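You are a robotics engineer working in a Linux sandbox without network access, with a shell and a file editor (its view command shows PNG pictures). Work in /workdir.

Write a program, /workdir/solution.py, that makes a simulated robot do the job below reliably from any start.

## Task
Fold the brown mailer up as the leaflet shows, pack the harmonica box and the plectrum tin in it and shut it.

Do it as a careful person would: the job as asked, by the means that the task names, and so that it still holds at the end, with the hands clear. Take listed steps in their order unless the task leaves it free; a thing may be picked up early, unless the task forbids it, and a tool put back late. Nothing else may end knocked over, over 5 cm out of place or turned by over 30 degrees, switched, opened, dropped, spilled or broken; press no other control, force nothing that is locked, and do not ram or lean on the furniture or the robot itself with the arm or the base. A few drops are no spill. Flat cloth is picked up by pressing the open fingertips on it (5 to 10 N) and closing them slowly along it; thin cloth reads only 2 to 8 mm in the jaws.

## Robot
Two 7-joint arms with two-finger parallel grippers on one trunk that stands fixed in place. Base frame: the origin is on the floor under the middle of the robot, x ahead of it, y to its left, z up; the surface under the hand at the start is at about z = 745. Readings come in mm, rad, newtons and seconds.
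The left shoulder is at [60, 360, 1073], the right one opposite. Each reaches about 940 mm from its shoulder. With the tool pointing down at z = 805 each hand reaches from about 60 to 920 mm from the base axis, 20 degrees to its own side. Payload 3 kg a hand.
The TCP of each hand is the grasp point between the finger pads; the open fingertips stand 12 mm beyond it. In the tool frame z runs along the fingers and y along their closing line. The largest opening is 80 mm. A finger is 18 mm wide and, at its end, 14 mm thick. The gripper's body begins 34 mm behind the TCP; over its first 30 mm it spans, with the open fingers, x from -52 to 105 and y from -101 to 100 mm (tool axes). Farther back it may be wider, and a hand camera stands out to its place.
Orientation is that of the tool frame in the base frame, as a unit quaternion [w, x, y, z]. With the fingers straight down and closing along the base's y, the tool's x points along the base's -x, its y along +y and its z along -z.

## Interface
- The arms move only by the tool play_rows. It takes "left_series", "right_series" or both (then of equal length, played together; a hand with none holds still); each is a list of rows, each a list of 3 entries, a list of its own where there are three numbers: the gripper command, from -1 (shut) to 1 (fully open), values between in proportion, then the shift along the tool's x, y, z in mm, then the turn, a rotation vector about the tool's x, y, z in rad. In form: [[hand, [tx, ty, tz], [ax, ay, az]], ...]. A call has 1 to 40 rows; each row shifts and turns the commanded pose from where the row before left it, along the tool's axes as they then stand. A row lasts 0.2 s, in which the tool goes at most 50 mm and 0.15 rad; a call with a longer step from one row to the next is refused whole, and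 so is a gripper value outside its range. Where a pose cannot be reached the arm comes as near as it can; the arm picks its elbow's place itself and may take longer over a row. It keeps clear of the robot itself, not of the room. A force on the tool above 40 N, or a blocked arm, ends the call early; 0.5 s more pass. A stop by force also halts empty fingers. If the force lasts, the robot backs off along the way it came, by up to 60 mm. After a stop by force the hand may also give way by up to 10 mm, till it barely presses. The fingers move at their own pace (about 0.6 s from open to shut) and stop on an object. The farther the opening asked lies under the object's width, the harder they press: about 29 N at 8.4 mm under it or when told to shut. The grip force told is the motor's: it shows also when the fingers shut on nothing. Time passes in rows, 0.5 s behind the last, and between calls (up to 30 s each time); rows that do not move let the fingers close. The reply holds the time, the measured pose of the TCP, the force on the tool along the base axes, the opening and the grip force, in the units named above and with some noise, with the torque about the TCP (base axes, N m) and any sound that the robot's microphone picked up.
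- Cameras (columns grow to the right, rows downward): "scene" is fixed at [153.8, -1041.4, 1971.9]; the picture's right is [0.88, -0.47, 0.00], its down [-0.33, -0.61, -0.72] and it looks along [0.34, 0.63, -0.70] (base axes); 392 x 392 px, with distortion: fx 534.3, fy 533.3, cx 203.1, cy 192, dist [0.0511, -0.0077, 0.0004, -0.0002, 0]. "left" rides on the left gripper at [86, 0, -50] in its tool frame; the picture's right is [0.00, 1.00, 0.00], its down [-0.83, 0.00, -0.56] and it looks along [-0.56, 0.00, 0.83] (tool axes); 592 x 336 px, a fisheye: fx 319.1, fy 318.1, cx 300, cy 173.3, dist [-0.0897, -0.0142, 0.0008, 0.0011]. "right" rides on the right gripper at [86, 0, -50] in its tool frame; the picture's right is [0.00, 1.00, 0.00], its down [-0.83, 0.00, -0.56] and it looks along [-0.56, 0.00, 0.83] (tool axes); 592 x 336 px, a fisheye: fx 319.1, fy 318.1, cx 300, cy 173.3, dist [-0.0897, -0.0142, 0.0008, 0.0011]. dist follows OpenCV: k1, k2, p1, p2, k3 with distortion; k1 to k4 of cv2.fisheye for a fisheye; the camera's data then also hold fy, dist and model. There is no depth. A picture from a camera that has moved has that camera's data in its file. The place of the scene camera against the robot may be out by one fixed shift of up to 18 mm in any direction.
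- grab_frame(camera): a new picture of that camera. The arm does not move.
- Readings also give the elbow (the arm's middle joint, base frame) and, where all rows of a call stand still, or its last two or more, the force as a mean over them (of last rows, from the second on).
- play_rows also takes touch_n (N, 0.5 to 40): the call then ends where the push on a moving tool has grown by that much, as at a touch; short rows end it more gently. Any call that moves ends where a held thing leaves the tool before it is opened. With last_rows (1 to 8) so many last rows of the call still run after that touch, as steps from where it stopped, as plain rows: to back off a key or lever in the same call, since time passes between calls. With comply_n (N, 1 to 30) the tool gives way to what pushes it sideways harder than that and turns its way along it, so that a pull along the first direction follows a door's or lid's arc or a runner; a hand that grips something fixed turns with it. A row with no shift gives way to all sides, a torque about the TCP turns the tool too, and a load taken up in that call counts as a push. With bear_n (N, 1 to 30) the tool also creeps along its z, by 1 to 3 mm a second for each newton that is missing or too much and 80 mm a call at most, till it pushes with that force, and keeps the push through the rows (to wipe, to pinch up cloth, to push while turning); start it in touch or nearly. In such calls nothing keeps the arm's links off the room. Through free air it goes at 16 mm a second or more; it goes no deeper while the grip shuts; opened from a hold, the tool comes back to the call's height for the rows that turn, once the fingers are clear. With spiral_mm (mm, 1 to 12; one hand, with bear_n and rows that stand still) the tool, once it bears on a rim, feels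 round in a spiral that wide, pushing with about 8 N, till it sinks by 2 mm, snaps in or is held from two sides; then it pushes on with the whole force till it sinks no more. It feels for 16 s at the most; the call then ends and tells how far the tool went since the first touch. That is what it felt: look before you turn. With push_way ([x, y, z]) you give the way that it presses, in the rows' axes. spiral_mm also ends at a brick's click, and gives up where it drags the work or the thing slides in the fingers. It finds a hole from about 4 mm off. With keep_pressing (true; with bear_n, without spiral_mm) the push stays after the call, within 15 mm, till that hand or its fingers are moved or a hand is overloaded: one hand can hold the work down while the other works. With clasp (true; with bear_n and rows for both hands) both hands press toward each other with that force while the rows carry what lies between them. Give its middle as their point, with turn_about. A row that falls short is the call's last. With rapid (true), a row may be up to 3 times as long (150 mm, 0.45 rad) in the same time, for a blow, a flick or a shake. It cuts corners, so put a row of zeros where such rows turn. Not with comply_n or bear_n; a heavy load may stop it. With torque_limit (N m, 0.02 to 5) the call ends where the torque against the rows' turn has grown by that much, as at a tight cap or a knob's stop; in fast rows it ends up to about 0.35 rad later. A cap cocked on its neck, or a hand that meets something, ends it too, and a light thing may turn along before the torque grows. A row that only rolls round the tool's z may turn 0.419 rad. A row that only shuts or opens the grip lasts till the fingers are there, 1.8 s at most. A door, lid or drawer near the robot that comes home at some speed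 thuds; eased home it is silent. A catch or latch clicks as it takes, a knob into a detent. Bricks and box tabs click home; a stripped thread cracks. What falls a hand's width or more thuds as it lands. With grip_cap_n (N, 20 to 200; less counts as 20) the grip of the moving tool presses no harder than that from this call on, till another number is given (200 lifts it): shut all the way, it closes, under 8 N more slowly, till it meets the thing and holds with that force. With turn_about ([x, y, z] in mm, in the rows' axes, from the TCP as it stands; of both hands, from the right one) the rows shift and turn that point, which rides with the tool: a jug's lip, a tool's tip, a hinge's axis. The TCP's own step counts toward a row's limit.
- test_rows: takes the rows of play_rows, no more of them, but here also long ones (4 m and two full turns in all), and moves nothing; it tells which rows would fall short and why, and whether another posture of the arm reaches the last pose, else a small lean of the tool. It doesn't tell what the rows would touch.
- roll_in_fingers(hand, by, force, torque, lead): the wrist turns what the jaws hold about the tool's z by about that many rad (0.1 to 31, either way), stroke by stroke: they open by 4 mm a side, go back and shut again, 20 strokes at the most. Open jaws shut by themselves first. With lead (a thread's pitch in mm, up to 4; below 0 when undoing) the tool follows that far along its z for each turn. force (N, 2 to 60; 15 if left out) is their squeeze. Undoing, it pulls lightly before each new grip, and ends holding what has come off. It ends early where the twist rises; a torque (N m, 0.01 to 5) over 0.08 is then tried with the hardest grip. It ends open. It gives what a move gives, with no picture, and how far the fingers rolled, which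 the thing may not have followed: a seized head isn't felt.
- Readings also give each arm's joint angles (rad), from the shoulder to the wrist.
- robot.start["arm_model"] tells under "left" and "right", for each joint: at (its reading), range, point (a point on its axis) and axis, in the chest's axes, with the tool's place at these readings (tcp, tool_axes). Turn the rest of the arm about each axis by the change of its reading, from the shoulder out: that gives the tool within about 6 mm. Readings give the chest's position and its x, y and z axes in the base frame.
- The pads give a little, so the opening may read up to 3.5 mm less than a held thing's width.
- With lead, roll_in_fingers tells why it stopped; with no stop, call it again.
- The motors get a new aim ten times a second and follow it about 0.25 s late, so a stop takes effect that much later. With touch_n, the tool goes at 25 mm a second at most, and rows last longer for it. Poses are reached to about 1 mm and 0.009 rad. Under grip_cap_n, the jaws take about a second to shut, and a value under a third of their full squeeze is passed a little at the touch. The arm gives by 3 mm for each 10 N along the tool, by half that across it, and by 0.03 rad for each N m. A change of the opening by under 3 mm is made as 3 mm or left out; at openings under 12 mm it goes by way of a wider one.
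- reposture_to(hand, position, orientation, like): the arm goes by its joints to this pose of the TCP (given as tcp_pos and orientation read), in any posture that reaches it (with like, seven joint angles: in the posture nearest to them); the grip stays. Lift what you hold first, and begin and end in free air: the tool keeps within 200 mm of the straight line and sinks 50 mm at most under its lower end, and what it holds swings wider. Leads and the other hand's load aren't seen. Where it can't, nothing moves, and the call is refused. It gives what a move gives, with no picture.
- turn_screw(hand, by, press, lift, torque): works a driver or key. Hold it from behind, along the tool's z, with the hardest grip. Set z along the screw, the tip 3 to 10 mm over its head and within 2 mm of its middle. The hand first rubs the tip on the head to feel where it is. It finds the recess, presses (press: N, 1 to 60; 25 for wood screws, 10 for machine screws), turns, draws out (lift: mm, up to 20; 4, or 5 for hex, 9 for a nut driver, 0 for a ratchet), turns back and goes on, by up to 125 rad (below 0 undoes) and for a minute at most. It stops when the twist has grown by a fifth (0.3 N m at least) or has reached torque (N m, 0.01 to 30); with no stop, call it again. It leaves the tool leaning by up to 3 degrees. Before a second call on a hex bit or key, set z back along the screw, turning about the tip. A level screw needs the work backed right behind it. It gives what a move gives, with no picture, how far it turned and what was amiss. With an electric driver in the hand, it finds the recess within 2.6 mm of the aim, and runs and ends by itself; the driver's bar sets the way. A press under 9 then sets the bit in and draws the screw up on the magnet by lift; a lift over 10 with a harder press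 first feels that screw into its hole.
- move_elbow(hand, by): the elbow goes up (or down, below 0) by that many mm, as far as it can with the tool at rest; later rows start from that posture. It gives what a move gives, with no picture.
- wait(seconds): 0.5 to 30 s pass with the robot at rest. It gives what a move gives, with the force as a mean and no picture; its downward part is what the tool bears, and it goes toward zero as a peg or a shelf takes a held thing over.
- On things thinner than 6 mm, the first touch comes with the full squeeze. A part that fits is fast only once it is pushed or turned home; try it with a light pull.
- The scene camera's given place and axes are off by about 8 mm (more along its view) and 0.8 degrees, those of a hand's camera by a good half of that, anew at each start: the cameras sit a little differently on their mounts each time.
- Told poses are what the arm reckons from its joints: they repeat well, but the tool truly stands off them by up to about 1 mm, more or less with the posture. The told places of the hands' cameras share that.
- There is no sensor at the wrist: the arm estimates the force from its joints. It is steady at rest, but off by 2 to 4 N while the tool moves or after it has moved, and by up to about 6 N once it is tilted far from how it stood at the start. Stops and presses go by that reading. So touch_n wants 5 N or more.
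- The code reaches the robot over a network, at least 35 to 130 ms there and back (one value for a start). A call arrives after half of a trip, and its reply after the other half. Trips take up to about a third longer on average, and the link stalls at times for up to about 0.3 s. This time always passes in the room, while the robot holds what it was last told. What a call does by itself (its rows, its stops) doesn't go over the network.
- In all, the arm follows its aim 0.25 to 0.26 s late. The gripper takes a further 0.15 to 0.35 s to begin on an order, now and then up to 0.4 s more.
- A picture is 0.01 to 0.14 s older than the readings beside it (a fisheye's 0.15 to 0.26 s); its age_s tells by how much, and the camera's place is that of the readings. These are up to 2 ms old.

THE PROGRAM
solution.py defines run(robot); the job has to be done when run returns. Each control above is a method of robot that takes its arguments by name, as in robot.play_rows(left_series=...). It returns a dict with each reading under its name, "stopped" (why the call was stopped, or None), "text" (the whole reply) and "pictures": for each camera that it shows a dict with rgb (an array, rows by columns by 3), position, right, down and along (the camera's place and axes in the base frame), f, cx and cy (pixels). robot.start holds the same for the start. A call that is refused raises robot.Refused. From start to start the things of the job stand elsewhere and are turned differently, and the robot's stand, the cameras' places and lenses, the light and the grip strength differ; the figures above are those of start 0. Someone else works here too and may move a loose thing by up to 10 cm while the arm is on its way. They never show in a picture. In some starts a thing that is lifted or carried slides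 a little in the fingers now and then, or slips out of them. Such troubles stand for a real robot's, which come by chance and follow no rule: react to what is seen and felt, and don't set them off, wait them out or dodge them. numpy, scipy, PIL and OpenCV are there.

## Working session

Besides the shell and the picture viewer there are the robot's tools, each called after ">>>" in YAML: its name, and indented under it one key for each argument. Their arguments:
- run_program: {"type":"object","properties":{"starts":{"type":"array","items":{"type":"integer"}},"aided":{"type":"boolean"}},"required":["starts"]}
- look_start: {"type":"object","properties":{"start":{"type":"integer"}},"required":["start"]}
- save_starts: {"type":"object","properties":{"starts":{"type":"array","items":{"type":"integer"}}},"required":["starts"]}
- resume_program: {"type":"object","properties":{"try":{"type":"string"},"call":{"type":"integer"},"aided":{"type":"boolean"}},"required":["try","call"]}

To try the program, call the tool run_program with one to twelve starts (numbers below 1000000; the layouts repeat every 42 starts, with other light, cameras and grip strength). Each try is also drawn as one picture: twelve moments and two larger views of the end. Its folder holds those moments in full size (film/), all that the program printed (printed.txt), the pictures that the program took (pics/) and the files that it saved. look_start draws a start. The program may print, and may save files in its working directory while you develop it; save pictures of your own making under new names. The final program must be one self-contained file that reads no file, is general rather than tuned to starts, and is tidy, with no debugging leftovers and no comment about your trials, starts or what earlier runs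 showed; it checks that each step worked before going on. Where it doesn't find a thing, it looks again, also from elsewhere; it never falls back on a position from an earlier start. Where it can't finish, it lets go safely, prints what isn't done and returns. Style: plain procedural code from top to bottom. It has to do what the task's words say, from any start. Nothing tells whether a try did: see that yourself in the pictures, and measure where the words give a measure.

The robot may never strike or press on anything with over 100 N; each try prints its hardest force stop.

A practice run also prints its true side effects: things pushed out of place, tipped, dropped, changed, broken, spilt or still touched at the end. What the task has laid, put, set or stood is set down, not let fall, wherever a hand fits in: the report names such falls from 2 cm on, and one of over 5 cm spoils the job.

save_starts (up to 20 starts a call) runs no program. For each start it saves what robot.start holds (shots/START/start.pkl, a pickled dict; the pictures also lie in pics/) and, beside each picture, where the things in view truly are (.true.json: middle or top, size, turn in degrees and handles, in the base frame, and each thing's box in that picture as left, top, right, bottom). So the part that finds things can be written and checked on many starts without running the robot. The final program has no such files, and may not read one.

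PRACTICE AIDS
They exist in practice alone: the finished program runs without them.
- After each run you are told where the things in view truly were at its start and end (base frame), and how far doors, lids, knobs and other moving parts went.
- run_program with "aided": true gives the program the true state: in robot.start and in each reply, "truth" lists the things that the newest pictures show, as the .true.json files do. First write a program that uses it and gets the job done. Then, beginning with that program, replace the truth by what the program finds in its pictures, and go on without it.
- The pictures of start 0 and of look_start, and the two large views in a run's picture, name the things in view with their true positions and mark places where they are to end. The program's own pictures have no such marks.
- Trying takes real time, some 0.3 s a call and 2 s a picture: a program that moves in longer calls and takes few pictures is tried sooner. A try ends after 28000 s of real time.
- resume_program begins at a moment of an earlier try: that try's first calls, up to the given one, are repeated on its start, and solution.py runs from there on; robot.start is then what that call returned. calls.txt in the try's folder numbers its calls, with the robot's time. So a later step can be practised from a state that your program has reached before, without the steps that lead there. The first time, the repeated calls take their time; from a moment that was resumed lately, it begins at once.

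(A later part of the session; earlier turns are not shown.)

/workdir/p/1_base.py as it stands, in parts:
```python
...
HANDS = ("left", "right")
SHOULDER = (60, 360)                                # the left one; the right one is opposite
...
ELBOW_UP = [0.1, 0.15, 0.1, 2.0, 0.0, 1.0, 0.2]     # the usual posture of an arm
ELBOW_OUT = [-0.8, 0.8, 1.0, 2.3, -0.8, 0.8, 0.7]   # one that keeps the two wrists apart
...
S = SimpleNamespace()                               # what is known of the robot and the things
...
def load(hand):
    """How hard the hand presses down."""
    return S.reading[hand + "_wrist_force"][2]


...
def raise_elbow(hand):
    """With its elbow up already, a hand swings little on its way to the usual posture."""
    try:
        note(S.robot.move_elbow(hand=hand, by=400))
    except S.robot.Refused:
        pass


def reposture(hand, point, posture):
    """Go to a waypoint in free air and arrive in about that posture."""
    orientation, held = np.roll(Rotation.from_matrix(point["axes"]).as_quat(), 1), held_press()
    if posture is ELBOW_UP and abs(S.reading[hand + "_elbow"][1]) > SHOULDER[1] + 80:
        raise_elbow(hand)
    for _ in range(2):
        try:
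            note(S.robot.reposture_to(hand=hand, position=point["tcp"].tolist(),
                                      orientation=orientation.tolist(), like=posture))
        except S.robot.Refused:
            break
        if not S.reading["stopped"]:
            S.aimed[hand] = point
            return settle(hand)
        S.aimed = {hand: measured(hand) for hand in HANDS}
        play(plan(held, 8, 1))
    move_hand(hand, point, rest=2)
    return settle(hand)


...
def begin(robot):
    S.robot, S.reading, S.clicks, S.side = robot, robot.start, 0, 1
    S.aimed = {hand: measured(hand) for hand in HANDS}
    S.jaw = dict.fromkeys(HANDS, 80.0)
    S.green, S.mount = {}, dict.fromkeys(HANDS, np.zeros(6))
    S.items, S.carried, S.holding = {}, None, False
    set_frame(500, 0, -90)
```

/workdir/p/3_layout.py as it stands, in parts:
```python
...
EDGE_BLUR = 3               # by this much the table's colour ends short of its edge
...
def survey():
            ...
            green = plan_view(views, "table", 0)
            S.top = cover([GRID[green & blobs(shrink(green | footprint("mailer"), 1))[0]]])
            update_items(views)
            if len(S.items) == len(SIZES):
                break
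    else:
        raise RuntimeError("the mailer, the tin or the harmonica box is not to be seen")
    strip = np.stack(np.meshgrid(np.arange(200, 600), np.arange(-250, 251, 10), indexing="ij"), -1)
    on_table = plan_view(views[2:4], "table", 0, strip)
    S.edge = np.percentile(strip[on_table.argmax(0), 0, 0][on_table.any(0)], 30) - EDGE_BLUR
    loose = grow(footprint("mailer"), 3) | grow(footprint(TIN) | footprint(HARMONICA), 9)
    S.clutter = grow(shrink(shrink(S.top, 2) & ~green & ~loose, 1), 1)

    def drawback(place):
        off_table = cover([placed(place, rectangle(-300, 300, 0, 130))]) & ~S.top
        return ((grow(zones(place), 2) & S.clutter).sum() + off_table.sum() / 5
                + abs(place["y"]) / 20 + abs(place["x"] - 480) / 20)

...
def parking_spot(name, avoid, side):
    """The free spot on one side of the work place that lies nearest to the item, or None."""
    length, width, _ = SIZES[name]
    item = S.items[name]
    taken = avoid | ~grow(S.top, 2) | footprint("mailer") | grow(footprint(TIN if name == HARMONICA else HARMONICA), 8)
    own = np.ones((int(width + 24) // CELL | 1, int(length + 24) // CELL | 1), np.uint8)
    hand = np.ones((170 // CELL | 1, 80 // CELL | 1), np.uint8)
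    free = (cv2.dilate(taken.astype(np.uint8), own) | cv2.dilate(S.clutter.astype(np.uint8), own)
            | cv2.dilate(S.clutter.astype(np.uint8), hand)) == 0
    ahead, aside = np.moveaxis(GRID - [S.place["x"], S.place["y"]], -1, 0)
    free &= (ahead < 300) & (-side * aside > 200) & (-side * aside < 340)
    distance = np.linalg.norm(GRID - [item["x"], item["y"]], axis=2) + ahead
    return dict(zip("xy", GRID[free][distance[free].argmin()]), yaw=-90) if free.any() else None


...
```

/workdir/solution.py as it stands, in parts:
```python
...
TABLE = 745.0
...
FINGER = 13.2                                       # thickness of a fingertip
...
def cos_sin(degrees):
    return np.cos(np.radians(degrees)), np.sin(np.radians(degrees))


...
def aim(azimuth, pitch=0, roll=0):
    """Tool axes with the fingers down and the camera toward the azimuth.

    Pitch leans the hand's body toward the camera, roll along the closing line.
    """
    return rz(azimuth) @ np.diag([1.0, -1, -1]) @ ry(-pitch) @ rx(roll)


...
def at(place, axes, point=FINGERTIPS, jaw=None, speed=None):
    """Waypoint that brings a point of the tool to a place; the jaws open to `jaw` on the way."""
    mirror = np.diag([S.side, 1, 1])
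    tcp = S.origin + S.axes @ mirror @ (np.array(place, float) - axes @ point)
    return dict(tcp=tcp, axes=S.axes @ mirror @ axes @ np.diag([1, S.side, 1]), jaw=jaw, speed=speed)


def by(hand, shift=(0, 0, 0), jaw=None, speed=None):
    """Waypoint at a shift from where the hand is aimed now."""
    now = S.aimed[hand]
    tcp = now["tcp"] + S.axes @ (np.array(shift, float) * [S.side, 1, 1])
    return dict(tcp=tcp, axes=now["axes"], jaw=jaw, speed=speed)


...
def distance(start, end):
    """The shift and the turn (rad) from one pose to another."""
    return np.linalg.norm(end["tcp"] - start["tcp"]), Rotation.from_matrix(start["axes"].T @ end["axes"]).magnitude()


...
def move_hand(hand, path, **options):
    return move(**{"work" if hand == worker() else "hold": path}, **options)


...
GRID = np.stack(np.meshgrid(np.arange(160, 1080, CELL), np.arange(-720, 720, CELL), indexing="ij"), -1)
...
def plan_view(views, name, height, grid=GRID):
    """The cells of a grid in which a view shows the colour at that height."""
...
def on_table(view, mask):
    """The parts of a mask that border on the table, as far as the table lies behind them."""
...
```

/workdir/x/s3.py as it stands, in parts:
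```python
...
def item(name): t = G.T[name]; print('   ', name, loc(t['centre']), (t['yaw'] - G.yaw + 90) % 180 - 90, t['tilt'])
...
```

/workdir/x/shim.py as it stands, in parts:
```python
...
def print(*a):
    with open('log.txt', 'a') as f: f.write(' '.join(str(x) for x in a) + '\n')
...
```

```bash
cd /workdir && python3 - <<'E'
import pickle,glob,numpy as np,re
# elbow |y| at the last move before each reposture call
rows={}
for d in sorted(glob.glob('runs/071_*')):
    rec=pickle.load(open(d+'/rec.pkl','rb')); calls=[l.split() for l in open(d+'/calls.txt')]
    reps=[int(c[0]) for c in calls if c[-1]=='reposture_to' and c[0].isdigit()]
    out=[]
    for r in reps:
        e=[x for x in rec if x['call']<r]
        if not e: continue
        e=e[-1]['r']; out.append('%d:%d/%d'%(r,e['left_elbow'][1],-e['right_elbow'][1]))
    print(d[-3:],' '.join(out))
E
```

```text
476 17:384/351 18:384/351 19:384/351 33:330/432 34:330/432 35:330/432 43:231/280 44:231/280 52:301/223 53:301/223 61:272/265 62:272/265 79:375/350 80:375/350 89:332/82 98:310/133 104:310/300 110:310/203 116:312/113 120:349/313 126:164/313 132:140/313 137:544/347 143:545/337 175:602/611 180:602/545 206:610/538 222:346/604 228:469/604 244:610/343 265:355/354 293:354/363 317:364/353 325:364/327
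477 17:371/367 18:371/367 19:371/367 27:227/265 28:227/265 42:395/429 43:395/429 44:395/429 61:358/346 62:358/346 71:331/82 82:309/140 88:309/302 94:309/196 100:308/136 104:348/313 110:206/312 116:140/312 121:547/347 127:546/336 159:601/612 164:600/542 190:610/540 206:342/607 212:472/607 228:609/342 249:349/353 277:350/362 301:358/354 308:358/322
478 11:277/288 12:277/288 20:235/250 21:235/250 38:390/345 39:390/345 48:343/80 58:319/148 64:319/316 70:320/165 76:320/102 80:356/296 86:205/297 92:163/297 97:593/338 103:588/339 135:627/582 140:627/496 166:640/496 182:338/575 188:520/575 204:639/338 205:639/338 228:360/343 257:362/345 280:371/346 287:370/304
479 17:293/374 18:293/374 19:293/374 27:204/272 28:204/272 36:219/234 37:219/234 54:376/359 55:376/359 64:327/71 73:328/147 79:328/312 85:328/210 91:328/142 95:343/325 101:210/327 107:151/327 112:411/342 118:442/334 150:506/311 155:504/428 181:313/428 197:334/503 203:376/503 219:505/334 240:337/340 268:338/342 292:340/344 301:340/328
480 17:401/380 18:401/380 19:401/380 33:315/501 34:315/501 35:315/501 43:273/211 44:273/211 52:255/211 53:255/211 70:378/378 71:378/378 80:331/82 89:306/142 95:306/300 101:306/204 107:306/140 111:348/312 117:202/313 123:111/313 128:543/347 134:544/336 166:605/612 171:606/546 197:614/540 213:347/606 219:466/606 235:610/343 256:355/353 284:352/361 307:362/360 314:362/313
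483 17:389/364 18:389/364 19:389/364 42:289/455 43:289/455 44:289/455 52:241/325 53:241/325 71:337/380 72:337/380 81:301/92 90:269/140 96:269/309 102:269/194 108:269/162 112:332/326 118:236/326 124:150/326 129:433/366 135:447/350 167:542/657 172:541/631 198:551/623 214:336/650 220:368/651 236:544/341 258:343/351 285:340/352 314:337/356 338:344/370 345:344/365
485 11:316/270 12:316/270 29:378/356 30:378/356 41:332/81 50:309/133 56:310/302 62:310/203 68:309/141 72:350/314 78:202/315 84:136/316 89:543/346 95:546/336 127:607/606 132:607/543 158:615/537 174:348/603 180:467/603 196:612/339 218:356/350 248:358/359 271:359/357 278:359/316
488 17:369/309 18:369/309 19:369/309 33:340/428 34:340/428 35:340/428 43:280/289 44:280/289 61:375/329 62:375/329 71:342/87 81:308/158 87:308/298 93:309/173 99:309/109 103:357/294 109:482/294 115:155/293 120:586/340 126:584/343 158:629/590 163:629/505 189:642/505 205:335/585 211:509/585 227:637/345 248:362/353 276:364/362 300:377/360 307:377/291
490 17:359/379 18:359/379 19:359/379 27:300/259 28:300/259 42:310/451 43:310/451 44:310/451 52:244/285 53:244/285 61:303/214 62:303/214 70:256/247 71:256/247 88:388/353 89:388/353 98:332/83 107:307/138 113:307/302 119:307/198 125:307/111 129:348/309 135:166/308 141:139/308 146:543/349 152:544/337 184:601/613 189:601/547 215:612/543 231:346/609 237:468/610 253:613/342 275:357/352 313:354/357 336:363/359 344:362/319
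501 17:379/456 18:379/456 19:379/456 33:367/470 34:367/470 35:367/470 43:267/300 44:267/300 61:343/377 62:343/377 73:310/93 82:271/158 88:271/305 94:271/197 100:271/161 104:339/316 110:149/316 116:89/316 121:467/361 127:475/347 159:562/650 164:562/611 190:570/603 206:341/645 212:399/645 228:566/342 250:348/358 285:346/358 314:343/362 337:350/372 345:350/351
507 17:363/441 18:363/441 19:363/441 33:315/454 34:315/454 35:315/454 43:325/238 44:325/238 52:315/246 53:315/246 69:374/329 70:374/329 79:353/83 89:325/183 95:325/315 101:325/235 107:325/148 111:367/266 117:191/267 123:162/267 128:640/327 134:633/334 166:646/545 171:646/439 197:662/438 213:338/538 219:571/538 235:660/331 256:369/341 284:371/348 308:383/345 316:383/256
515 17:370/355 18:370/355 19:370/355 27:284/317 28:284/317 36:296/325 37:296/325 45:230/277 46:230/277 54:274/254 55:274/254 73:377/338 74:377/338 83:341/78 93:322/146 99:322/307 105:322/166 111:322/104 115:356/281 121:204/281 127:164/280 132:591/338 138:587/346 170:626/581 175:626/499 201:638/498 217:338/578 223:517/579 239:637/337 261:360/345 289:359/353 313:364/352 321:364/288
```

```bash
cd /workdir && python3 - <<'E'
s=open('p/1_base.py').read()
s=s.replace('''    if posture is ELBOW_UP and abs(S.reading[hand + "_elbow"][1]) > SHOULDER[1] + 80:
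        raise_elbow(hand)
''','''    if posture is ELBOW_UP and S.posture[hand] is ELBOW_OUT:
        raise_elbow(hand)
    S.posture[hand] = posture
''')
s=s.replace('''    S.jaw = dict.fromkeys(HANDS, 80.0)
''','''    S.jaw, S.posture = dict.fromkeys(HANDS, 80.0), dict.fromkeys(HANDS, ELBOW_UP)
''')
open('p/1_base.py','w').write(s)
for f in ('p/1_base.py','p/2_sight.py','p/3_layout.py','p/4_fold.py'):
    s=open(f).read().rstrip('\n')+'\n\n\n'; open(f,'w').write(s)
E
./mk final; awk '{ if (length($0)>120) print FNR": "$0 }' solution.py
```

```text
538:     for pixels, most in ((np.argwhere(thing)[:, ::-1], 150), (np.vstack(outline), 450), (np.argwhere(ground)[:, ::-1], 300)):
969:     heights = [height + 1.3 if height > -0.8 else 1.7 for height in felt]      # beyond the table's edge, nothing is felt
1016:                 move_hand(hand, by(hand, (0, 0, max(0, TABLE + 120 - S.aimed[hand]["tcp"][2]))), speed=80, may_stop=True)
1139:     move(hold=[at((0, 46 + way, 3.4), axes, speed=40), at((0, 40 + way, 20), axes, speed=60), at((-60, 10 + way, 110), DOWN)])
1161:     move([at((220, -40, 190), aim(-30)), at((130, -100, 170), aim(0, 0, 20)), at(edge - 70 * axes[:, 2], axes, TCP, 60)],
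1289:     """Raise the back wall by the lid and turn the front wall upright; the holder's body then keeps the back ear down."""
1300:     return at((88 + reach * c + below * s, -4, 1.5 + reach * s - below * c), aim(-90, 9, -30), (0, FINGER, 12), 0, speed)
1338:                                           (90, 33, 20), (105, 37, 16), (120, 41, 10), (135, 46, 4, 42))], speed=60, rest=1)
1384:     S.mailer.update({near(panel): 90 for panel in ("outer", "top", "inner", "front ear", "back ear")}, front=90, back=88)
1408:     move([behind_wing(*entry) for entry in ((0, 36), (20, 38), (40, 40), (60, 40), (80, 40), (100, 40), (115, 38), (130, 33))],
1451:                        at((-85.5, -10, 76), axes, lower, speed=40), at((-85.5, -10, 73.5), axes, lower, speed=20)], rest=2)
1531:     put_in(HARMONICA, 13, lambda: [at((0, -12, 60), axes, speed=100), at((0, -14, 42), axes), at((0, -16.5, 31.5), axes)])
1547:     jaw = np.interp(lid, [-25, 5], [20, 80]) if lid < 25 else min(80, (2.5 - top @ (place - crease)) / cos_sin(lid + lean)[0])
```

```bash
cd /workdir && cp solution.py /tmp/before.py && python3 - <<'E'
def sub(f,a,b):
    s=open(f).read(); assert s.count(a)==1,(f,a); open(f,'w').write(s.replace(a,b))
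sub('p/2_sight.py','''    for pixels, most in ((np.argwhere(thing)[:, ::-1], 150), (np.vstack(outline), 450), (np.argwhere(ground)[:, ::-1], 300)):
''','''    for pixels, most in ((np.argwhere(thing)[:, ::-1], 150), (np.vstack(outline), 450),
                         (np.argwhere(ground)[:, ::-1], 300)):
''')
sub('p/3_layout.py','''for height in felt]      # beyond''','''for height in felt]     # beyond''')
sub('p/3_layout.py','''                move_hand(hand, by(hand, (0, 0, max(0, TABLE + 120 - S.aimed[hand]["tcp"][2]))), speed=80, may_stop=True)
''','''                move_hand(hand, by(hand, (0, 0, max(0, TABLE + 120 - S.aimed[hand]["tcp"][2]))),
                          speed=80, may_stop=True)
''')
f='p/4_fold.py'
sub(f,'''at((0, 40 + way, 20), axes, speed=60), at((-60''','''at((0, 40 + way, 20), axes, speed=60),
               at((-60''')
sub(f,'''aim(0, 0, 20)), at(edge - 70''','''aim(0, 0, 20)),
          at(edge - 70''')
sub(f,'''"""Raise the back wall by the lid and turn the front wall upright; the holder's body then keeps the back ear down."""''','''"""Raise the back wall by the lid and turn the front wall upright, so that the holder keeps the back ear down."""''')
sub(f,'''1.5 + reach * s - below * c), aim(-90, 9, -30), (0, FINGER, 12), 0, speed)''','''1.5 + reach * s - below * c),
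              aim(-90, 9, -30), (0, FINGER, 12), 0, speed)''')
sub(f,'''(135, 46, 4, 42))], speed=60, rest=1)''','''(135, 46, 4, 42))],
         speed=60, rest=1)''')
sub(f,'''"front ear", "back ear")}, front=90, back=88)''','''"front ear", "back ear")},
                    front=90, back=88)''')
sub(f,'''(80, 40), (100, 40), (115, 38), (130, 33))],
         speed=90, rest=1)''','''(80, 40),
                                            (100, 40), (115, 38), (130, 33))], speed=90, rest=1)''')
sub(f,'''at((-85.5, -10, 73.5), axes, lower, speed=20)], rest=2)''','''at((-85.5, -10, 73.5), axes, lower, speed=20)],
                 rest=2)''')
f='p/5_pack.py'
sub(f,'''at((0, -14, 42), axes), at((0, -16.5''','''at((0, -14, 42), axes),
                                   at((0, -16.5''')
sub(f,'''    jaw = np.interp(lid, [-25, 5], [20, 80]) if lid < 25 else min(80, (2.5 - top @ (place - crease)) / cos_sin(lid + lean)[0])
''','''    if lid < 25:
        jaw = np.interp(lid, [-25, 5], [20, 80])
    else:
        jaw = min(80, (2.5 - top @ (place - crease)) / cos_sin(lid + lean)[0])
''')
E
./mk final; awk '{ if (length($0)>120) print FNR": "$0 }' solution.py
python3 - <<'E'
import ast,builtins,difflib,symtable
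a=ast.unparse(ast.parse(open('/tmp/before.py').read())).split('\n'); src=open('/workdir/solution.py').read(); b=ast.unparse(ast.parse(src)).split('\n')
print('\n'.join(l for l in difflib.unified_diff(a,b,n=0,lineterm='')))
t=ast.parse(src); top=symtable.symtable(src,'s','exec'); defined={s.get_name() for s in top.get_symbols() if s.is_assigned() or s.is_imported() or s.is_namespace()}
used={n.id for n in ast.walk(t) if isinstance(n,ast.Name) and isinstance(n.ctx,ast.Load)}
print('unused globals',defined-used)
def walk(tb):
    for s in tb.get_symbols():
        if s.is_global() and s.is_referenced() and s.get_name() not in defined and not hasattr(builtins,s.get_name()): print('undefined',tb.get_name(),s.get_name())
    for c in tb.get_children(): walk(c)
walk(top)
for f in ast.walk(t):
    if isinstance(f,ast.FunctionDef):
        st={n.id for n in ast.walk(f) if isinstance(n,ast.Name) and isinstance(n.ctx,ast.Store)}|{x.arg for x in f.args.args}; ld={n.id for n in ast.walk(f) if isinstance(n,ast.Name) and isinstance(n.ctx,ast.Load)}
        if st-ld-{'_'}: print('unused local',f.name,st-ld)
        if st&defined: print('shadows',f.name,st&defined)
E
python3 dry.py 30 2>&1 | tail -5 | cut -c1-400
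```

```text
--- 
+++ 
@@ -1070 +1070 @@
-    """Raise the back wall by the lid and turn the front wall upright; the holder's body then keeps the back ear down."""
+    """Raise the back wall by the lid and turn the front wall upright, so that the holder keeps the back ear down."""
@@ -1289 +1289,4 @@
-    jaw = np.interp(lid, [-25, 5], [20, 80]) if lid < 25 else min(80, (2.5 - top @ (place - crease)) / cos_sin(lid + lean)[0])
+    if lid < 25:
+        jaw = np.interp(lid, [-25, 5], [20, 80])
+    else:
+        jaw = min(80, (2.5 - top @ (place - crease)) / cos_sin(lid + lean)[0])
unused globals {'run'}
shadows spin {'y', 'z', 'x'}
shadows set_frame {'y', 'x'}
shadows local {'y', 'x'}
shadows mailer_panels {'y', 'name', 'x', 'side'}
shadows faces_of {'name', 'panel'}
shadows make_view {'name'}
shadows pixels_of {'y', 'z', 'x'}
shadows plan_view {'name'}
shadows samples {'name'}
shadows fit {'name'}
shadows best_fit {'name'}
shadows find_item {'y', 'name', 'z', 'x'}
shadows find_blank {'y', 'x'}
shadows track {'y', 'x'}
shadows footprint {'name'}
shadows update_items {'name'}
shadows survey {'y', 'on_table', 'x'}
shadows look_at_blank {'y', 'x'}
shadows in_reach {'side'}
shadows cramped {'name'}
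shadows over_item {'y', 'x'}
shadows draw_near {'y', 'name', 'x'}
shadows has_item {'name'}
shadows seek {'y', 'name', 'x'}
shadows pick {'name'}
shadows parking_spot {'side', 'name', 'distance'}
shadows park {'name'}
shadows stroke_toward {'y', 'x'}
shadows clear_the_way {'side', 'name'}
shadows near {'panel'}
shadows angle_of {'panel'}
shadows fold {'panel'}
shadows peg {'x'}
shadows start_back_wall {'y', 'x'}
shadows on_front {'x'}
shadows touching {'y', 'x'}
shadows hold_upright_front {'x'}
shadows astride_wall {'z', 'x'}
shadows roll_inner_wall {'z'}
shadows press_wall {'z'}
shadows fold_side_wall {'panel'}
shadows behind_wing {'y', 'x'}
shadows astride_lid {'y', 'x'}
shadows hold_top {'side'}
shadows look_inside {'y', 'name', 'x'}
shadows put_in {'name'}
shadows pack_tin {'y', 'x'}
shadows fold_ears {'side'}
shadows tip {'y', 'x'}
## 30 280.0 375.0 [456, np.float64(0.0), -90]
  park harmonica box {'x': np.int64(616), 'y': np.int64(220), 'yaw': -90}
  push [358.   0. -90.] (1, 1)
The mailer is folded, packed and shut.
  526s roll_inner_wall:1342 hands=5.53@11; roll_inner_wall:1346 hands=5.35@0; flatten_top:1358 hands=5.50@10; flatten_top:1360 hands=5.99@1; latch_inner_wall:1371 hands=4.44@1; latch_inner_wall:1372 hands=5.55@0; press_wall:1353 hands=5.36@12
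```

```bash
cd /workdir && python3 - <<'E'
def sub(f,a,b):
    s=open(f).read(); assert s.count(a)==1,(f,a); open(f,'w').write(s.replace(a,b))
f='p/3_layout.py'
sub(f,'''    on_table = plan_view(views[2:4], "table", 0, strip)
    S.edge = np.percentile(strip[on_table.argmax(0), 0, 0][on_table.any(0)], 30) - EDGE_BLUR''','''    seen = plan_view(views[2:4], "table", 0, strip)
    S.edge = np.percentile(strip[seen.argmax(0), 0, 0][seen.any(0)], 30) - EDGE_BLUR''')
sub(f,'''    distance = np.linalg.norm(GRID - [item["x"], item["y"]], axis=2) + ahead
    return dict(zip("xy", GRID[free][distance[free].argmin()]), yaw=-90)''','''    effort = np.linalg.norm(GRID - [item["x"], item["y"]], axis=2) + ahead
    return dict(zip("xy", GRID[free][effort[free].argmin()]), yaw=-90)''')
import random
random.seed(7); L=list(range(42)); random.shuffle(L)
print([42*random.randrange(100,20000)+l for l in L])
E
./mk final; cp solution.py final_072.py; md5sum solution.py; grep -n "open(\|truth\|pickle\|print(" solution.py
```

```text
[516698, 138269, 758038, 90635, 780946, 86242, 287626, 687387, 735977, 592697, 436543, 644976, 810062, 627858, 501835, 416760, 346092, 251601, 340155, 116877, 794742, 417426, 727005, 685583, 476936, 621901, 400499, 104944, 166687, 708752, 579643, 231223, 474968, 213398, 677147, 584562, 58162, 111010, 772257, 792817, 435969, 472310]
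1260ebf3cece1b669be3b9cdae05a360  solution.py
691:def footprint(name):
720:            S.top = cover([GRID[green & blobs(shrink(green | footprint("mailer"), 1))[0]]])
729:    loose = grow(footprint("mailer"), 3) | grow(footprint(TIN) | footprint(HARMONICA), 9)
866:    taken = avoid | ~grow(S.top, 2) | footprint("mailer") | grow(footprint(TIN if name == HARMONICA else HARMONICA), 8)
989:            in_the_way = (footprint(name) & avoid).any() or avoid is ever and cramped(name)
1013:            print("Trouble while laying out: %s" % trouble)
1090:            print("Trouble with the %s: %s" % (panel, trouble))
1644:            print("Trouble while letting go: %s" % trouble)
1659:            print("Stopped: %s. Not done: %s." % (trouble, "; ".join(what for _, what in STEPS[done:])))
1662:    print("The mailer is folded, packed and shut.")
```

>>> run_program:
  starts: [516698,138269,758038,90635,780946,86242,287626,687387,735977,592697,436543,644976]

```text
start 516698: the program ran to its end; ended at 726 s after 320 calls; force stops 1, the hardest at 40 N; side effects: none; picture: runs/072_start516698/film.png
truly, at the start (base frame, mm): brown mailer middle [531.0, 37.0, 746.0], turned 16.0 degrees; harmonica box middle [697.0, 264.0, 756.0], turned -143.0 degrees; brown mailer inside top [529.0, 41.0, 748.0], turned 16.0 degrees; plectrum tin middle [675.0, -249.0, 754.0], turned 20.0 degrees; brown mailer lid middle [481.0, 204.0, 746.0], turned to -0.0 degrees (shut 90.0, open 0.0); brown mailer tuck flap middle [458.0, 284.0, 746.0], turned to -0.0 degrees (shut 90.0, open 0.0); brown mailer back wall middle [506.0, 121.0, 746.0], turned to -0.0 degrees (shut 90.0, open 0.0); brown mailer left lid wing middle [385.0, 176.0, 746.0], turned to 0.0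 degrees (shut 90.0, open 0.0); brown mailer right lid wing middle [578.0, 233.0, 746.0], turned to 0.0 degrees (shut 90.0, open 0.0); brown mailer left back ear middle [401.0, 89.0, 746.0], turned to 0.0 degrees (shut 90.0, open 0.0); brown mailer right back ear middle [612.0, 151.0, 746.0], turned to 0.0 degrees (shut 90.0, open 0.0); brown mailer front wall middle [555.0, -47.0, 746.0], turned to 0.0 degrees (shut 90.0, open 0.0); brown mailer left front ear middle [449.0, -77.0, 746.0], turned to -0.0 degrees (shut 90.0, open 0.0); brown mailer left outer wall middle [415.0, 3.0, 746.0], turned to -0.0 degrees (shut 90.0, open 0.0); brown mailer right front ear middle [660.0, -15.0, 746.0], turned to -0.0 degrees (shut 90.0, open 0.0); brown mailer right outer wall middle [646.0, 71.0, 746.0], turned to -0.0 degrees (shut 90.0, open 0.0)
truly, at the end (base frame, mm): brown mailer left wall top middle [482.0, 151.0, 810.0], turned to 88.1 degrees (shut 90.0, open 0.0); brown mailer right wall top middle [490.0, -20.0, 810.0], turned to 87.4 degrees (shut 90.0, open 0.0); brown mailer left lid wing middle [483.0, 141.0, 785.0], turned to 94.4 degrees (shut 90.0, open 0.0); brown mailer left outer wall middle [482.0, 154.0, 778.0], turned to 89.6 degrees (shut 90.0, open 0.0); brown mailer right lid wing middle [491.0, -10.0, 785.0], turned to 93.1 degrees (shut 90.0, open 0.0); brown mailer right outer wall middle [491.0, -23.0, 778.0], turned to 89.6 degrees (shut 90.0, open 0.0); brown mailer left inner wall middle [482.0, 147.0, 779.0], turned to 91.3 degrees (shut 90.0, open 0.0); brown mailer right inner wall middle [490.0, -16.0, 779.0], turned to 91.9 degrees (shut 90.0, open 0.0); brown mailer lid middle [487.0, 65.0, 808.0], turned to 90.5 degrees (shut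 90.0, open 0.0); brown mailer tuck flap middle [432.0, 63.0, 779.0], turned to 89.1 degrees (shut 90.0, open 0.0); brown mailer front wall middle [429.0, 63.0, 778.0], turned to 89.4 degrees (shut 90.0, open 0.0); brown mailer back wall middle [542.0, 68.0, 778.0], turned to 91.0 degrees (shut 90.0, open 0.0); reel nut middle [440.0, -405.0, 752.0], turned -90.0 degrees; reel table middle [515.0, -420.0, 752.0], turned -90.0 degrees; playback head middle [390.0, -485.0, 765.0], turned -90.0 degrees; empty reel middle [640.0, -452.0, 750.0], turned -90.0 degrees
truly, parts that move: brown mailer lid turns from 90 (shut) to 0 (open) degrees: -0 at the start, -104.8 to 90.5 on the way, 90.5 at the end; brown mailer tuck flap turns from 90 (shut) to 0 (open) degrees: -0 at the start, -2.5 to 110.3 on the way, 89.1 at the end; brown mailer back wall turns from 90 (shut) to 0 (open) degrees: -0 at the start, -5.1 to 135.1 on the way, 91 at the end; brown mailer left lid wing turns from 90 (shut) to 0 (open) degrees: 0 at the start, 0 to 172 on the way, 94.4 at the end; brown mailer right lid wing turns from 90 (shut) to 0 (open) degrees: 0 at the start, 0 to 172 on the way, 93.1 at the end; brown mailer left back ear turns from 90 (shut) to 0 (open) degrees: 0 at the start, -0.9 to 172 on the way, 89.5 at the end; brown mailer right back ear turns from 90 (shut) to 0 (open) degrees: 0 at the start, -0.9 to 171 on the way, 89.5 at the end; brown mailer front wall turns from 90 (shut) to 0 (open) degrees: 0 at the start, -9.6 to 121.9 on the way, 89.4 at the end
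The mailer is folded, packed and shut.

start 138269: the program ran to its end; ended at 681 s after 296 calls; force stops 1, the hardest at 40 N; side effects: none; picture: runs/072_start138269/film.png
truly, at the start (base frame, mm): brown mailer middle [491.0, 12.0, 746.0], turned -121.0 degrees; harmonica box middle [675.0, 321.0, 756.0], turned 127.0 degrees; brown mailer inside top [495.0, 10.0, 748.0], turned -121.0 degrees; plectrum tin middle [749.0, -240.0, 754.0], turned -151.0 degrees; brown mailer right lid wing middle [589.0, -164.0, 746.0], turned to 0.0 degrees (shut 90.0, open 0.0); brown mailer right back ear middle [508.0, -127.0, 746.0], turned to 0.0 degrees (shut 90.0, open 0.0); reel table middle [515.0, -370.0, 752.0], turned -90.0 degrees; reel nut middle [440.0, -355.0, 752.0], turned -90.0 degrees; brown mailer left inner wall middle [590.0, 174.0, 746.0], turned to 0.0 degrees (shut 90.0, open 0.0); brown mailer right inner wall middle [393.0, -150.0, 746.0], turned to 0.0 degrees (shut 90.0, open 0.0); brown mailer right wall top middle [411.0, -120.0, 746.0], turned to 0.0 degrees (shut 90.0, open 0.0); brown mailer right outer wall middle [429.0, -90.0, 746.0], turned to -0.0 degrees (shut 90.0, open 0.0); brown mailer left wall top middle [572.0, 144.0, 746.0], turned to 0.0 degrees (shut 90.0, open 0.0); brown mailer lid middle [641.0, -78.0, 746.0], turned to -0.0 degrees (shut 90.0, open 0.0); empty reel middle [640.0, -402.0, 750.0], turned -90.0 degrees; brown mailer back wall middle [567.0, -34.0, 746.0], turned to -0.0 degrees (shut 90.0, open 0.0)
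truly, at the end (base frame, mm): brown mailer left wall top middle [486.0, 141.0, 810.0], turned to 89.1 degrees (shut 90.0, open 0.0); brown mailer right wall top middle [481.0, -29.0, 810.0], turned to 87.5 degrees (shut 90.0, open 0.0); brown mailer left lid wing middle [487.0, 131.0, 785.0], turned to 93.4 degrees (shut 90.0, open 0.0); brown mailer left outer wall middle [487.0, 144.0, 778.0], turned to 89.6 degrees (shut 90.0, open 0.0); brown mailer right lid wing middle [482.0, -19.0, 785.0], turned to 94.2 degrees (shut 90.0, open 0.0); brown mailer right outer wall middle [481.0, -33.0, 778.0], turned to 89.6 degrees (shut 90.0, open 0.0); brown mailer left inner wall middle [486.0, 137.0, 779.0], turned to 90.3 degrees (shut 90.0, open 0.0); brown mailer right inner wall middle [481.0, -25.0, 779.0], turned to 91.8 degrees (shut 90.0, open 0.0); brown mailer lid middle [484.0, 56.0, 808.0], turned to 90.4 degrees (shut 90.0, open 0.0); brown mailer tuck flap middle [430.0, 58.0, 779.0], turned to 89.2 degrees (shut 90.0, open 0.0); brown mailer front wall middle [427.0, 58.0, 778.0], turned to 89.2 degrees (shut 90.0, open 0.0); brown mailer back wall middle [540.0, 54.0, 778.0], turned to 91.1 degrees (shut 90.0, open 0.0); reel nut middle [440.0, -355.0, 752.0], turned -90.0 degrees; reel table middle [515.0, -370.0, 752.0], turned -90.0 degrees; playback head middle [390.0, -435.0, 765.0], turned -90.0 degrees; roller cap middle [460.0, -450.0, 751.0], turned -90.0 degrees
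truly, parts that move: brown mailer right lid wing turns from 90 (shut) to 0 (open) degrees: 0 at the start, 0 to 172 on the way, 94.2 at the end; brown mailer right back ear turns from 90 (shut) to 0 (open) degrees: 0 at the start, -0.8 to 172 on the way, 89.5 at the end; brown mailer left inner wall turns from 90 (shut) to 0 (open) degrees: 0 at the start, -0.6 to 105.5 on the way, 90.3 at the end; brown mailer right inner wall turns from 90 (shut) to 0 (open) degrees: 0 at the start, -0.5 to 111.8 on the way, 91.8 at the end; brown mailer right wall top turns from 90 (shut) to 0 (open) degrees: 0 at the start, -0.7 to 90.6 on the way, 87.5 at the end; brown mailer right outer wall turns from 90 (shut) to 0 (open) degrees: -0 at the start, -2.7 to 90.5 on the way, 89.6 at the end; brown mailer left wall top turns from 90 (shut) to 0 (open) degrees: 0 at the start, -0.8 to 99 on the way, 89.1 at the end; brown mailer lid turns from 90 (shut) to 0 (open) degrees: -0 at the start, -105.5 to 90.4 on the way, 90.4 at the end
The mailer is folded, packed and shut.

start 758038: the program ran to its end; ended at 683 s after 302 calls; force stops 0; side effects: none; picture: runs/072_start758038/film.png
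truly, at the start (base frame, mm): brown mailer middle [632.0, -165.0, 746.0], turned -104.0 degrees; harmonica box middle [794.0, 163.0, 756.0], turned 38.0 degrees; brown mailer inside top [636.0, -166.0, 748.0], turned -104.0 degrees; plectrum tin middle [845.0, -377.0, 754.0], turned -116.0 degrees; brown mailer left front ear middle [574.0, -38.0, 746.0], turned to -0.0 degrees (shut 90.0, open 0.0); brown mailer left inner wall middle [677.0, 19.0, 746.0], turned to 0.0 degrees (shut 90.0, open 0.0); record head middle [540.0, -665.0, 765.0], turned -90.0 degrees; erase head middle [540.0, -625.0, 765.0], turned -90.0 degrees; brown mailer left wall top middle [669.0, -15.0, 746.0], turned to 0.0 degrees (shut 90.0, open 0.0); head holder middle [540.0, -665.0, 752.0], turned -90.0 degrees; playback head middle [540.0, -585.0, 765.0], turned -90.0 degrees; brown mailer left outer wall middle [661.0, -48.0, 746.0], turned to -0.0 degrees (shut 90.0, open 0.0); brown mailer front wall middle [547.0, -144.0, 746.0], turned to 0.0 degrees (shut 90.0, open 0.0); cross screwdriver middle [538.0, -910.0, 760.0], turned -90.0 degrees; brown mailer left back ear middle [743.0, -79.0, 746.0], turned to 0.0 degrees (shut 90.0, open 0.0); roller cap middle [610.0, -600.0, 751.0], turned -90.0 degrees
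truly, at the end (base frame, mm): brown mailer left wall top middle [564.0, 62.0, 810.0], turned to 88.1 degrees (shut 90.0, open 0.0); brown mailer right wall top middle [580.0, -107.0, 810.0], turned to 88.1 degrees (shut 90.0, open 0.0); brown mailer left lid wing middle [565.0, 52.0, 785.0], turned to 94.3 degrees (shut 90.0, open 0.0); brown mailer left outer wall middle [563.0, 66.0, 778.0], turned to 89.6 degrees (shut 90.0, open 0.0); brown mailer left inner wall middle [564.0, 59.0, 779.0], turned to 91.3 degrees (shut 90.0, open 0.0); brown mailer right lid wing middle [580.0, -98.0, 785.0], turned to 93.5 degrees (shut 90.0, open 0.0); brown mailer right outer wall middle [581.0, -111.0, 778.0], turned to 89.6 degrees (shut 90.0, open 0.0); brown mailer right inner wall middle [580.0, -103.0, 779.0], turned to 91.3 degrees (shut 90.0, open 0.0); brown mailer lid middle [572.0, -22.0, 808.0], turned to 90.0 degrees (shut 90.0, open 0.0); brown mailer tuck flap middle [518.0, -28.0, 779.0], turned to 89.6 degrees (shut 90.0, open 0.0); brown mailer front wall middle [515.0, -28.0, 778.0], turned to 89.2 degrees (shut 90.0, open 0.0); brown mailer back wall middle [628.0, -17.0, 778.0], turned to 91.1 degrees (shut 90.0, open 0.0); reel nut middle [590.0, -505.0, 752.0], turned -90.0 degrees; reel table middle [665.0, -520.0, 752.0], turned -90.0 degrees
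truly, parts that move: brown mailer left front ear turns from 90 (shut) to 0 (open) degrees: -0 at the start, -0 to 154.5 on the way, 89.5 at the end; brown mailer left inner wall turns from 90 (shut) to 0 (open) degrees: 0 at the start, -0.3 to 109.6 on the way, 91.3 at the end; brown mailer left wall top turns from 90 (shut) to 0 (open) degrees: 0 at the start, -0.5 to 99.2 on the way, 88.1 at the end; brown mailer left outer wall turns from 90 (shut) to 0 (open) degrees: -0 at the start, -2.1 to 90.5 on the way, 89.6 at the end; brown mailer front wall turns from 90 (shut) to 0 (open) degrees: 0 at the start, -7.3 to 122.4 on the way, 89.2 at the end; brown mailer left back ear turns from 90 (shut) to 0 (open) degrees: 0 at the start, -0.8 to 172 on the way, 89.5 at the end; brown mailer right front ear turns from 90 (shut) to 0 (open) degrees: -0 at the start, -0 to 152.3 on the way, 89.5 at the end; brown mailer right outer wall turns from 90 (shut) to 0 (open) degrees: -0 at the start, -2.7 to 90.5 on the way, 89.6 at the end
The mailer is folded, packed and shut.

start 90635: the program ran to its end; ended at 306 s after 157 calls; force stops 8, the hardest at 40 N; side effects: none; picture: runs/072_start90635/film.png
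truly, at the start (base frame, mm): brown mailer middle [454.0, -133.0, 746.0], turned -98.0 degrees; harmonica box middle [606.0, 133.0, 756.0], turned 47.0 degrees; brown mailer inside top [458.0, -134.0, 748.0], turned -98.0 degrees; plectrum tin middle [629.0, -355.0, 754.0], turned 94.0 degrees; reel table middle [465.0, -520.0, 752.0], turned -90.0 degrees; brown mailer left inner wall middle [481.0, 54.0, 746.0], turned to 0.0 degrees (shut 90.0, open 0.0); empty reel middle [590.0, -552.0, 750.0], turned -90.0 degrees; brown mailer right inner wall middle [428.0, -321.0, 746.0], turned to 0.0 degrees (shut 90.0, open 0.0); reel nut middle [390.0, -505.0, 752.0], turned -90.0 degrees; brown mailer left wall top middle [476.0, 20.0, 746.0], turned to 0.0 degrees (shut 90.0, open 0.0); brown mailer right wall top middle [433.0, -287.0, 746.0], turned to 0.0 degrees (shut 90.0, open 0.0); brown mailer right back ear middle [525.0, -254.0, 746.0], turned to 0.0 degrees (shut 90.0, open 0.0); brown mailer left back ear middle [555.0, -37.0, 746.0], turned to 0.0 degrees (shut 90.0, open 0.0); guide roller middle [475.0, -600.0, 754.0], turned -90.0 degrees; brown mailer right lid wing middle [613.0, -257.0, 746.0], turned to 0.0 degrees (shut 90.0, open 0.0); brown mailer left lid wing middle [641.0, -59.0, 746.0], turned to 0.0 degrees (shut 90.0, open 0.0)
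truly, at the end (base frame, mm): brown mailer middle [489.0, -23.0, 758.0], turned -88.0 degrees; harmonica box middle [624.0, 188.0, 756.0], turned -90.0 degrees; brown mailer inside top [494.0, -23.0, 759.0], turned -88.0 degrees; plectrum tin middle [629.0, -355.0, 754.0], turned 94.0 degrees; brown mailer left inner wall middle [482.0, 166.0, 758.0], turned to 0.0 degrees (shut 90.0, open 0.0); brown mailer left wall top middle [483.0, 132.0, 758.0], turned to -0.0 degrees (shut 90.0, open 0.0); brown mailer left front ear middle [422.0, 85.0, 799.0], turned to 0.0 degrees (shut 90.0, open 0.0); brown mailer left outer wall middle [485.0, 97.0, 758.0], turned to 0.0 degrees (shut 90.0, open 0.0); brown mailer left back ear middle [571.0, 90.0, 747.0], turned to -0.1 degrees (shut 90.0, open 0.0); brown mailer left lid wing middle [659.0, 84.0, 749.0], turned to 0.0 degrees (shut 90.0, open 0.0); brown mailer front wall middle [426.0, -25.0, 800.0], turned to 62.4 degrees (shut 90.0, open 0.0); brown mailer back wall middle [576.0, -19.0, 748.0], turned to 13.2 degrees (shut 90.0, open 0.0); brown mailer lid middle [663.0, -16.0, 749.0], turned to -0.5 degrees (shut 90.0, open 0.0); brown mailer right front ear middle [430.0, -135.0, 799.0], turned to -0.0 degrees (shut 90.0, open 0.0); brown mailer right inner wall middle [497.0, -212.0, 758.0], turned to -0.2 degrees (shut 90.0, open 0.0); brown mailer right wall top middle [495.0, -178.0, 758.0], turned to -0.1 degrees (shut 90.0, open 0.0)
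truly, parts that move: brown mailer left inner wall turns from 90 (shut) to 0 (open) degrees: 0 at the start, 0 to 3.3 on the way, 0 at the end; brown mailer right inner wall turns from 90 (shut) to 0 (open) degrees: 0 at the start, -0.2 to 0 on the way, -0.2 at the end; brown mailer left wall top turns from 90 (shut) to 0 (open) degrees: 0 at the start, -0.1 to 2.1 on the way, -0 at the end; brown mailer right wall top turns from 90 (shut) to 0 (open) degrees: 0 at the start, -0.1 to 0 on the way, -0.1 at the end; brown mailer right back ear turns from 90 (shut) to 0 (open) degrees: 0 at the start, 0 to 0.2 on the way, 0.1 at the end; brown mailer left back ear turns from 90 (shut) to 0 (open) degrees: 0 at the start, -0.2 to 0.9 on the way, -0.1 at the end; brown mailer right lid wing turns from 90 (shut) to 0 (open) degrees: 0 at the start, 0 to 0 on the way, -0 at the end; brown mailer left lid wing turns from 90 (shut) to 0 (open) degrees: 0 at the start, 0 to 0 on the way, 0 at the end
Trouble with the front: the front wall is not in the jaws
Trouble with the back: a move was cut short: stopped in row 3 (right hand): the force on the tool passed its limit at 40 N (the readings are from after the stop); the commanded pose is now the measured one
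Trouble with the back: a move was cut short: stopped in row 13 (right hand): the force on the tool passed its limit at 40 N (the readings are from after the stop); the commanded pose is now the measured one
Trouble with the back: a move was cut short: stopped in row 3 (right hand): the force on the tool passed its limit at 40 N (the readings are from after the stop); the commanded pose is now the measured one
Stopped: the back does not stay folded. Not done: folding the front and back walls up; folding the ears in; folding the side walls; folding the lid's flaps; packing the plectrum tin; packing the harmonica box; shutting the mailer.

start 780946: the program ran to its end; ended at 676 s after 301 calls; force stops 0; side effects: none; picture: runs/072_start780946/film.png
truly, at the start (base frame, mm): brown mailer middle [547.0, -68.0, 746.0], turned -89.0 degrees; harmonica box middle [763.0, 147.0, 756.0], turned -25.0 degrees; brown mailer inside top [551.0, -68.0, 748.0], turned -89.0 degrees; plectrum tin middle [708.0, -343.0, 754.0], turned 82.0 degrees; brown mailer left inner wall middle [542.0, 121.0, 746.0], turned to 0.0 degrees (shut 90.0, open 0.0); brown mailer left wall top middle [543.0, 87.0, 746.0], turned to 0.0 degrees (shut 90.0, open 0.0); brown mailer right inner wall middle [551.0, -257.0, 746.0], turned to 0.0 degrees (shut 90.0, open 0.0); brown mailer right wall top middle [550.0, -222.0, 746.0], turned to 0.0 degrees (shut 90.0, open 0.0); brown mailer left back ear middle [631.0, 44.0, 746.0], turned to 0.0 degrees (shut 90.0, open 0.0); brown mailer left outer wall middle [544.0, 52.0, 746.0], turned to -0.0 degrees (shut 90.0, open 0.0); brown mailer right outer wall middle [550.0, -188.0, 746.0], turned to -0.0 degrees (shut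 90.0, open 0.0); brown mailer right front ear middle [463.0, -180.0, 746.0], turned to -0.0 degrees (shut 90.0, open 0.0); brown mailer left lid wing middle [719.0, 37.0, 746.0], turned to 0.0 degrees (shut 90.0, open 0.0); brown mailer right back ear middle [636.0, -175.0, 746.0], turned to 0.0 degrees (shut 90.0, open 0.0); brown mailer left front ear middle [457.0, 40.0, 746.0], turned to -0.0 degrees (shut 90.0, open 0.0); reel nut middle [540.0, -505.0, 752.0], turned -90.0 degrees
truly, at the end (base frame, mm): brown mailer left wall top middle [514.0, 60.0, 810.0], turned to 88.4 degrees (shut 90.0, open 0.0); brown mailer right wall top middle [527.0, -110.0, 810.0], turned to 88.3 degrees (shut 90.0, open 0.0); brown mailer left lid wing middle [515.0, 50.0, 785.0], turned to 93.9 degrees (shut 90.0, open 0.0); brown mailer left outer wall middle [514.0, 63.0, 778.0], turned to 89.6 degrees (shut 90.0, open 0.0); brown mailer left inner wall middle [514.0, 56.0, 779.0], turned to 90.9 degrees (shut 90.0, open 0.0); brown mailer right lid wing middle [527.0, -100.0, 785.0], turned to 93.0 degrees (shut 90.0, open 0.0); brown mailer right outer wall middle [527.0, -113.0, 778.0], turned to 89.6 degrees (shut 90.0, open 0.0); brown mailer right inner wall middle [527.0, -106.0, 779.0], turned to 91.1 degrees (shut 90.0, open 0.0); brown mailer lid middle [521.0, -25.0, 809.0], turned to 89.9 degrees (shut 90.0, open 0.0); brown mailer tuck flap middle [467.0, -29.0, 780.0], turned to 89.7 degrees (shut 90.0, open 0.0); brown mailer front wall middle [464.0, -29.0, 778.0], turned to 89.2 degrees (shut 90.0, open 0.0); brown mailer back wall middle [576.0, -21.0, 778.0], turned to 91.1 degrees (shut 90.0, open 0.0); reel nut middle [540.0, -505.0, 752.0], turned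 -90.0 degrees; reel table middle [615.0, -520.0, 752.0], turned -90.0 degrees; playback head middle [490.0, -585.0, 765.0], turned -90.0 degrees
truly, parts that move: brown mailer left inner wall turns from 90 (shut) to 0 (open) degrees: 0 at the start, -0.5 to 109.3 on the way, 90.9 at the end; brown mailer left wall top turns from 90 (shut) to 0 (open) degrees: 0 at the start, -0.7 to 99.1 on the way, 88.4 at the end; brown mailer right inner wall turns from 90 (shut) to 0 (open) degrees: 0 at the start, -1.1 to 110.1 on the way, 91.1 at the end; brown mailer right wall top turns from 90 (shut) to 0 (open) degrees: 0 at the start, -1.3 to 95.2 on the way, 88.3 at the end; brown mailer left back ear turns from 90 (shut) to 0 (open) degrees: 0 at the start, -0.7 to 172 on the way, 89.5 at the end; brown mailer left outer wall turns from 90 (shut) to 0 (open) degrees: -0 at the start, -2.7 to 90.5 on the way, 89.6 at the end; brown mailer right outer wall turns from 90 (shut) to 0 (open) degrees: -0 at the start, -2.4 to 90.5 on the way, 89.6 at the end; brown mailer right front ear turns from 90 (shut) to 0 (open) degrees: -0 at the start, -0 to 153.7 on the way, 89.5 at the end
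The mailer is folded, packed and shut.

start 86242: the program ran to its end; ended at 749 s after 320 calls; force stops 0; side effects: none; picture: runs/072_start86242/film.png
truly, at the start (base frame, mm): brown mailer middle [510.0, 97.0, 746.0], turned -120.0 degrees; harmonica box middle [695.0, 312.0, 756.0], turned -98.0 degrees; brown mailer inside top [514.0, 95.0, 748.0], turned -120.0 degrees; plectrum tin middle [721.0, -260.0, 754.0], turned -157.0 degrees; brown mailer left front ear middle [489.0, 235.0, 746.0], turned to -0.0 degrees (shut 90.0, open 0.0); brown mailer left inner wall middle [604.0, 261.0, 746.0], turned to 0.0 degrees (shut 90.0, open 0.0); brown mailer left wall top middle [587.0, 231.0, 746.0], turned to 0.0 degrees (shut 90.0, open 0.0); brown mailer left outer wall middle [570.0, 201.0, 746.0], turned to -0.0 degrees (shut 90.0, open 0.0); brown mailer right back ear middle [531.0, -42.0, 746.0], turned to 0.0 degrees (shut 90.0, open 0.0); brown mailer right lid wing middle [612.0, -77.0, 746.0], turned to 0.0 degrees (shut 90.0, open 0.0); brown mailer front wall middle [434.0, 140.0, 746.0], turned to 0.0 degrees (shut 90.0, open 0.0); brown mailer right inner wall middle [417.0, -68.0, 746.0], turned to 0.0 degrees (shut 90.0, open 0.0); brown mailer right wall top middle [434.0, -38.0, 746.0], turned to 0.0 degrees (shut 90.0, open 0.0); brown mailer right outer wall middle [451.0, -8.0, 746.0], turned to -0.0 degrees (shut 90.0, open 0.0); brown mailer left back ear middle [640.0, 149.0, 746.0], turned to 0.0 degrees (shut 90.0, open 0.0); brown mailer back wall middle [587.0, 53.0, 746.0], turned to -0.0 degrees (shut 90.0, open 0.0)
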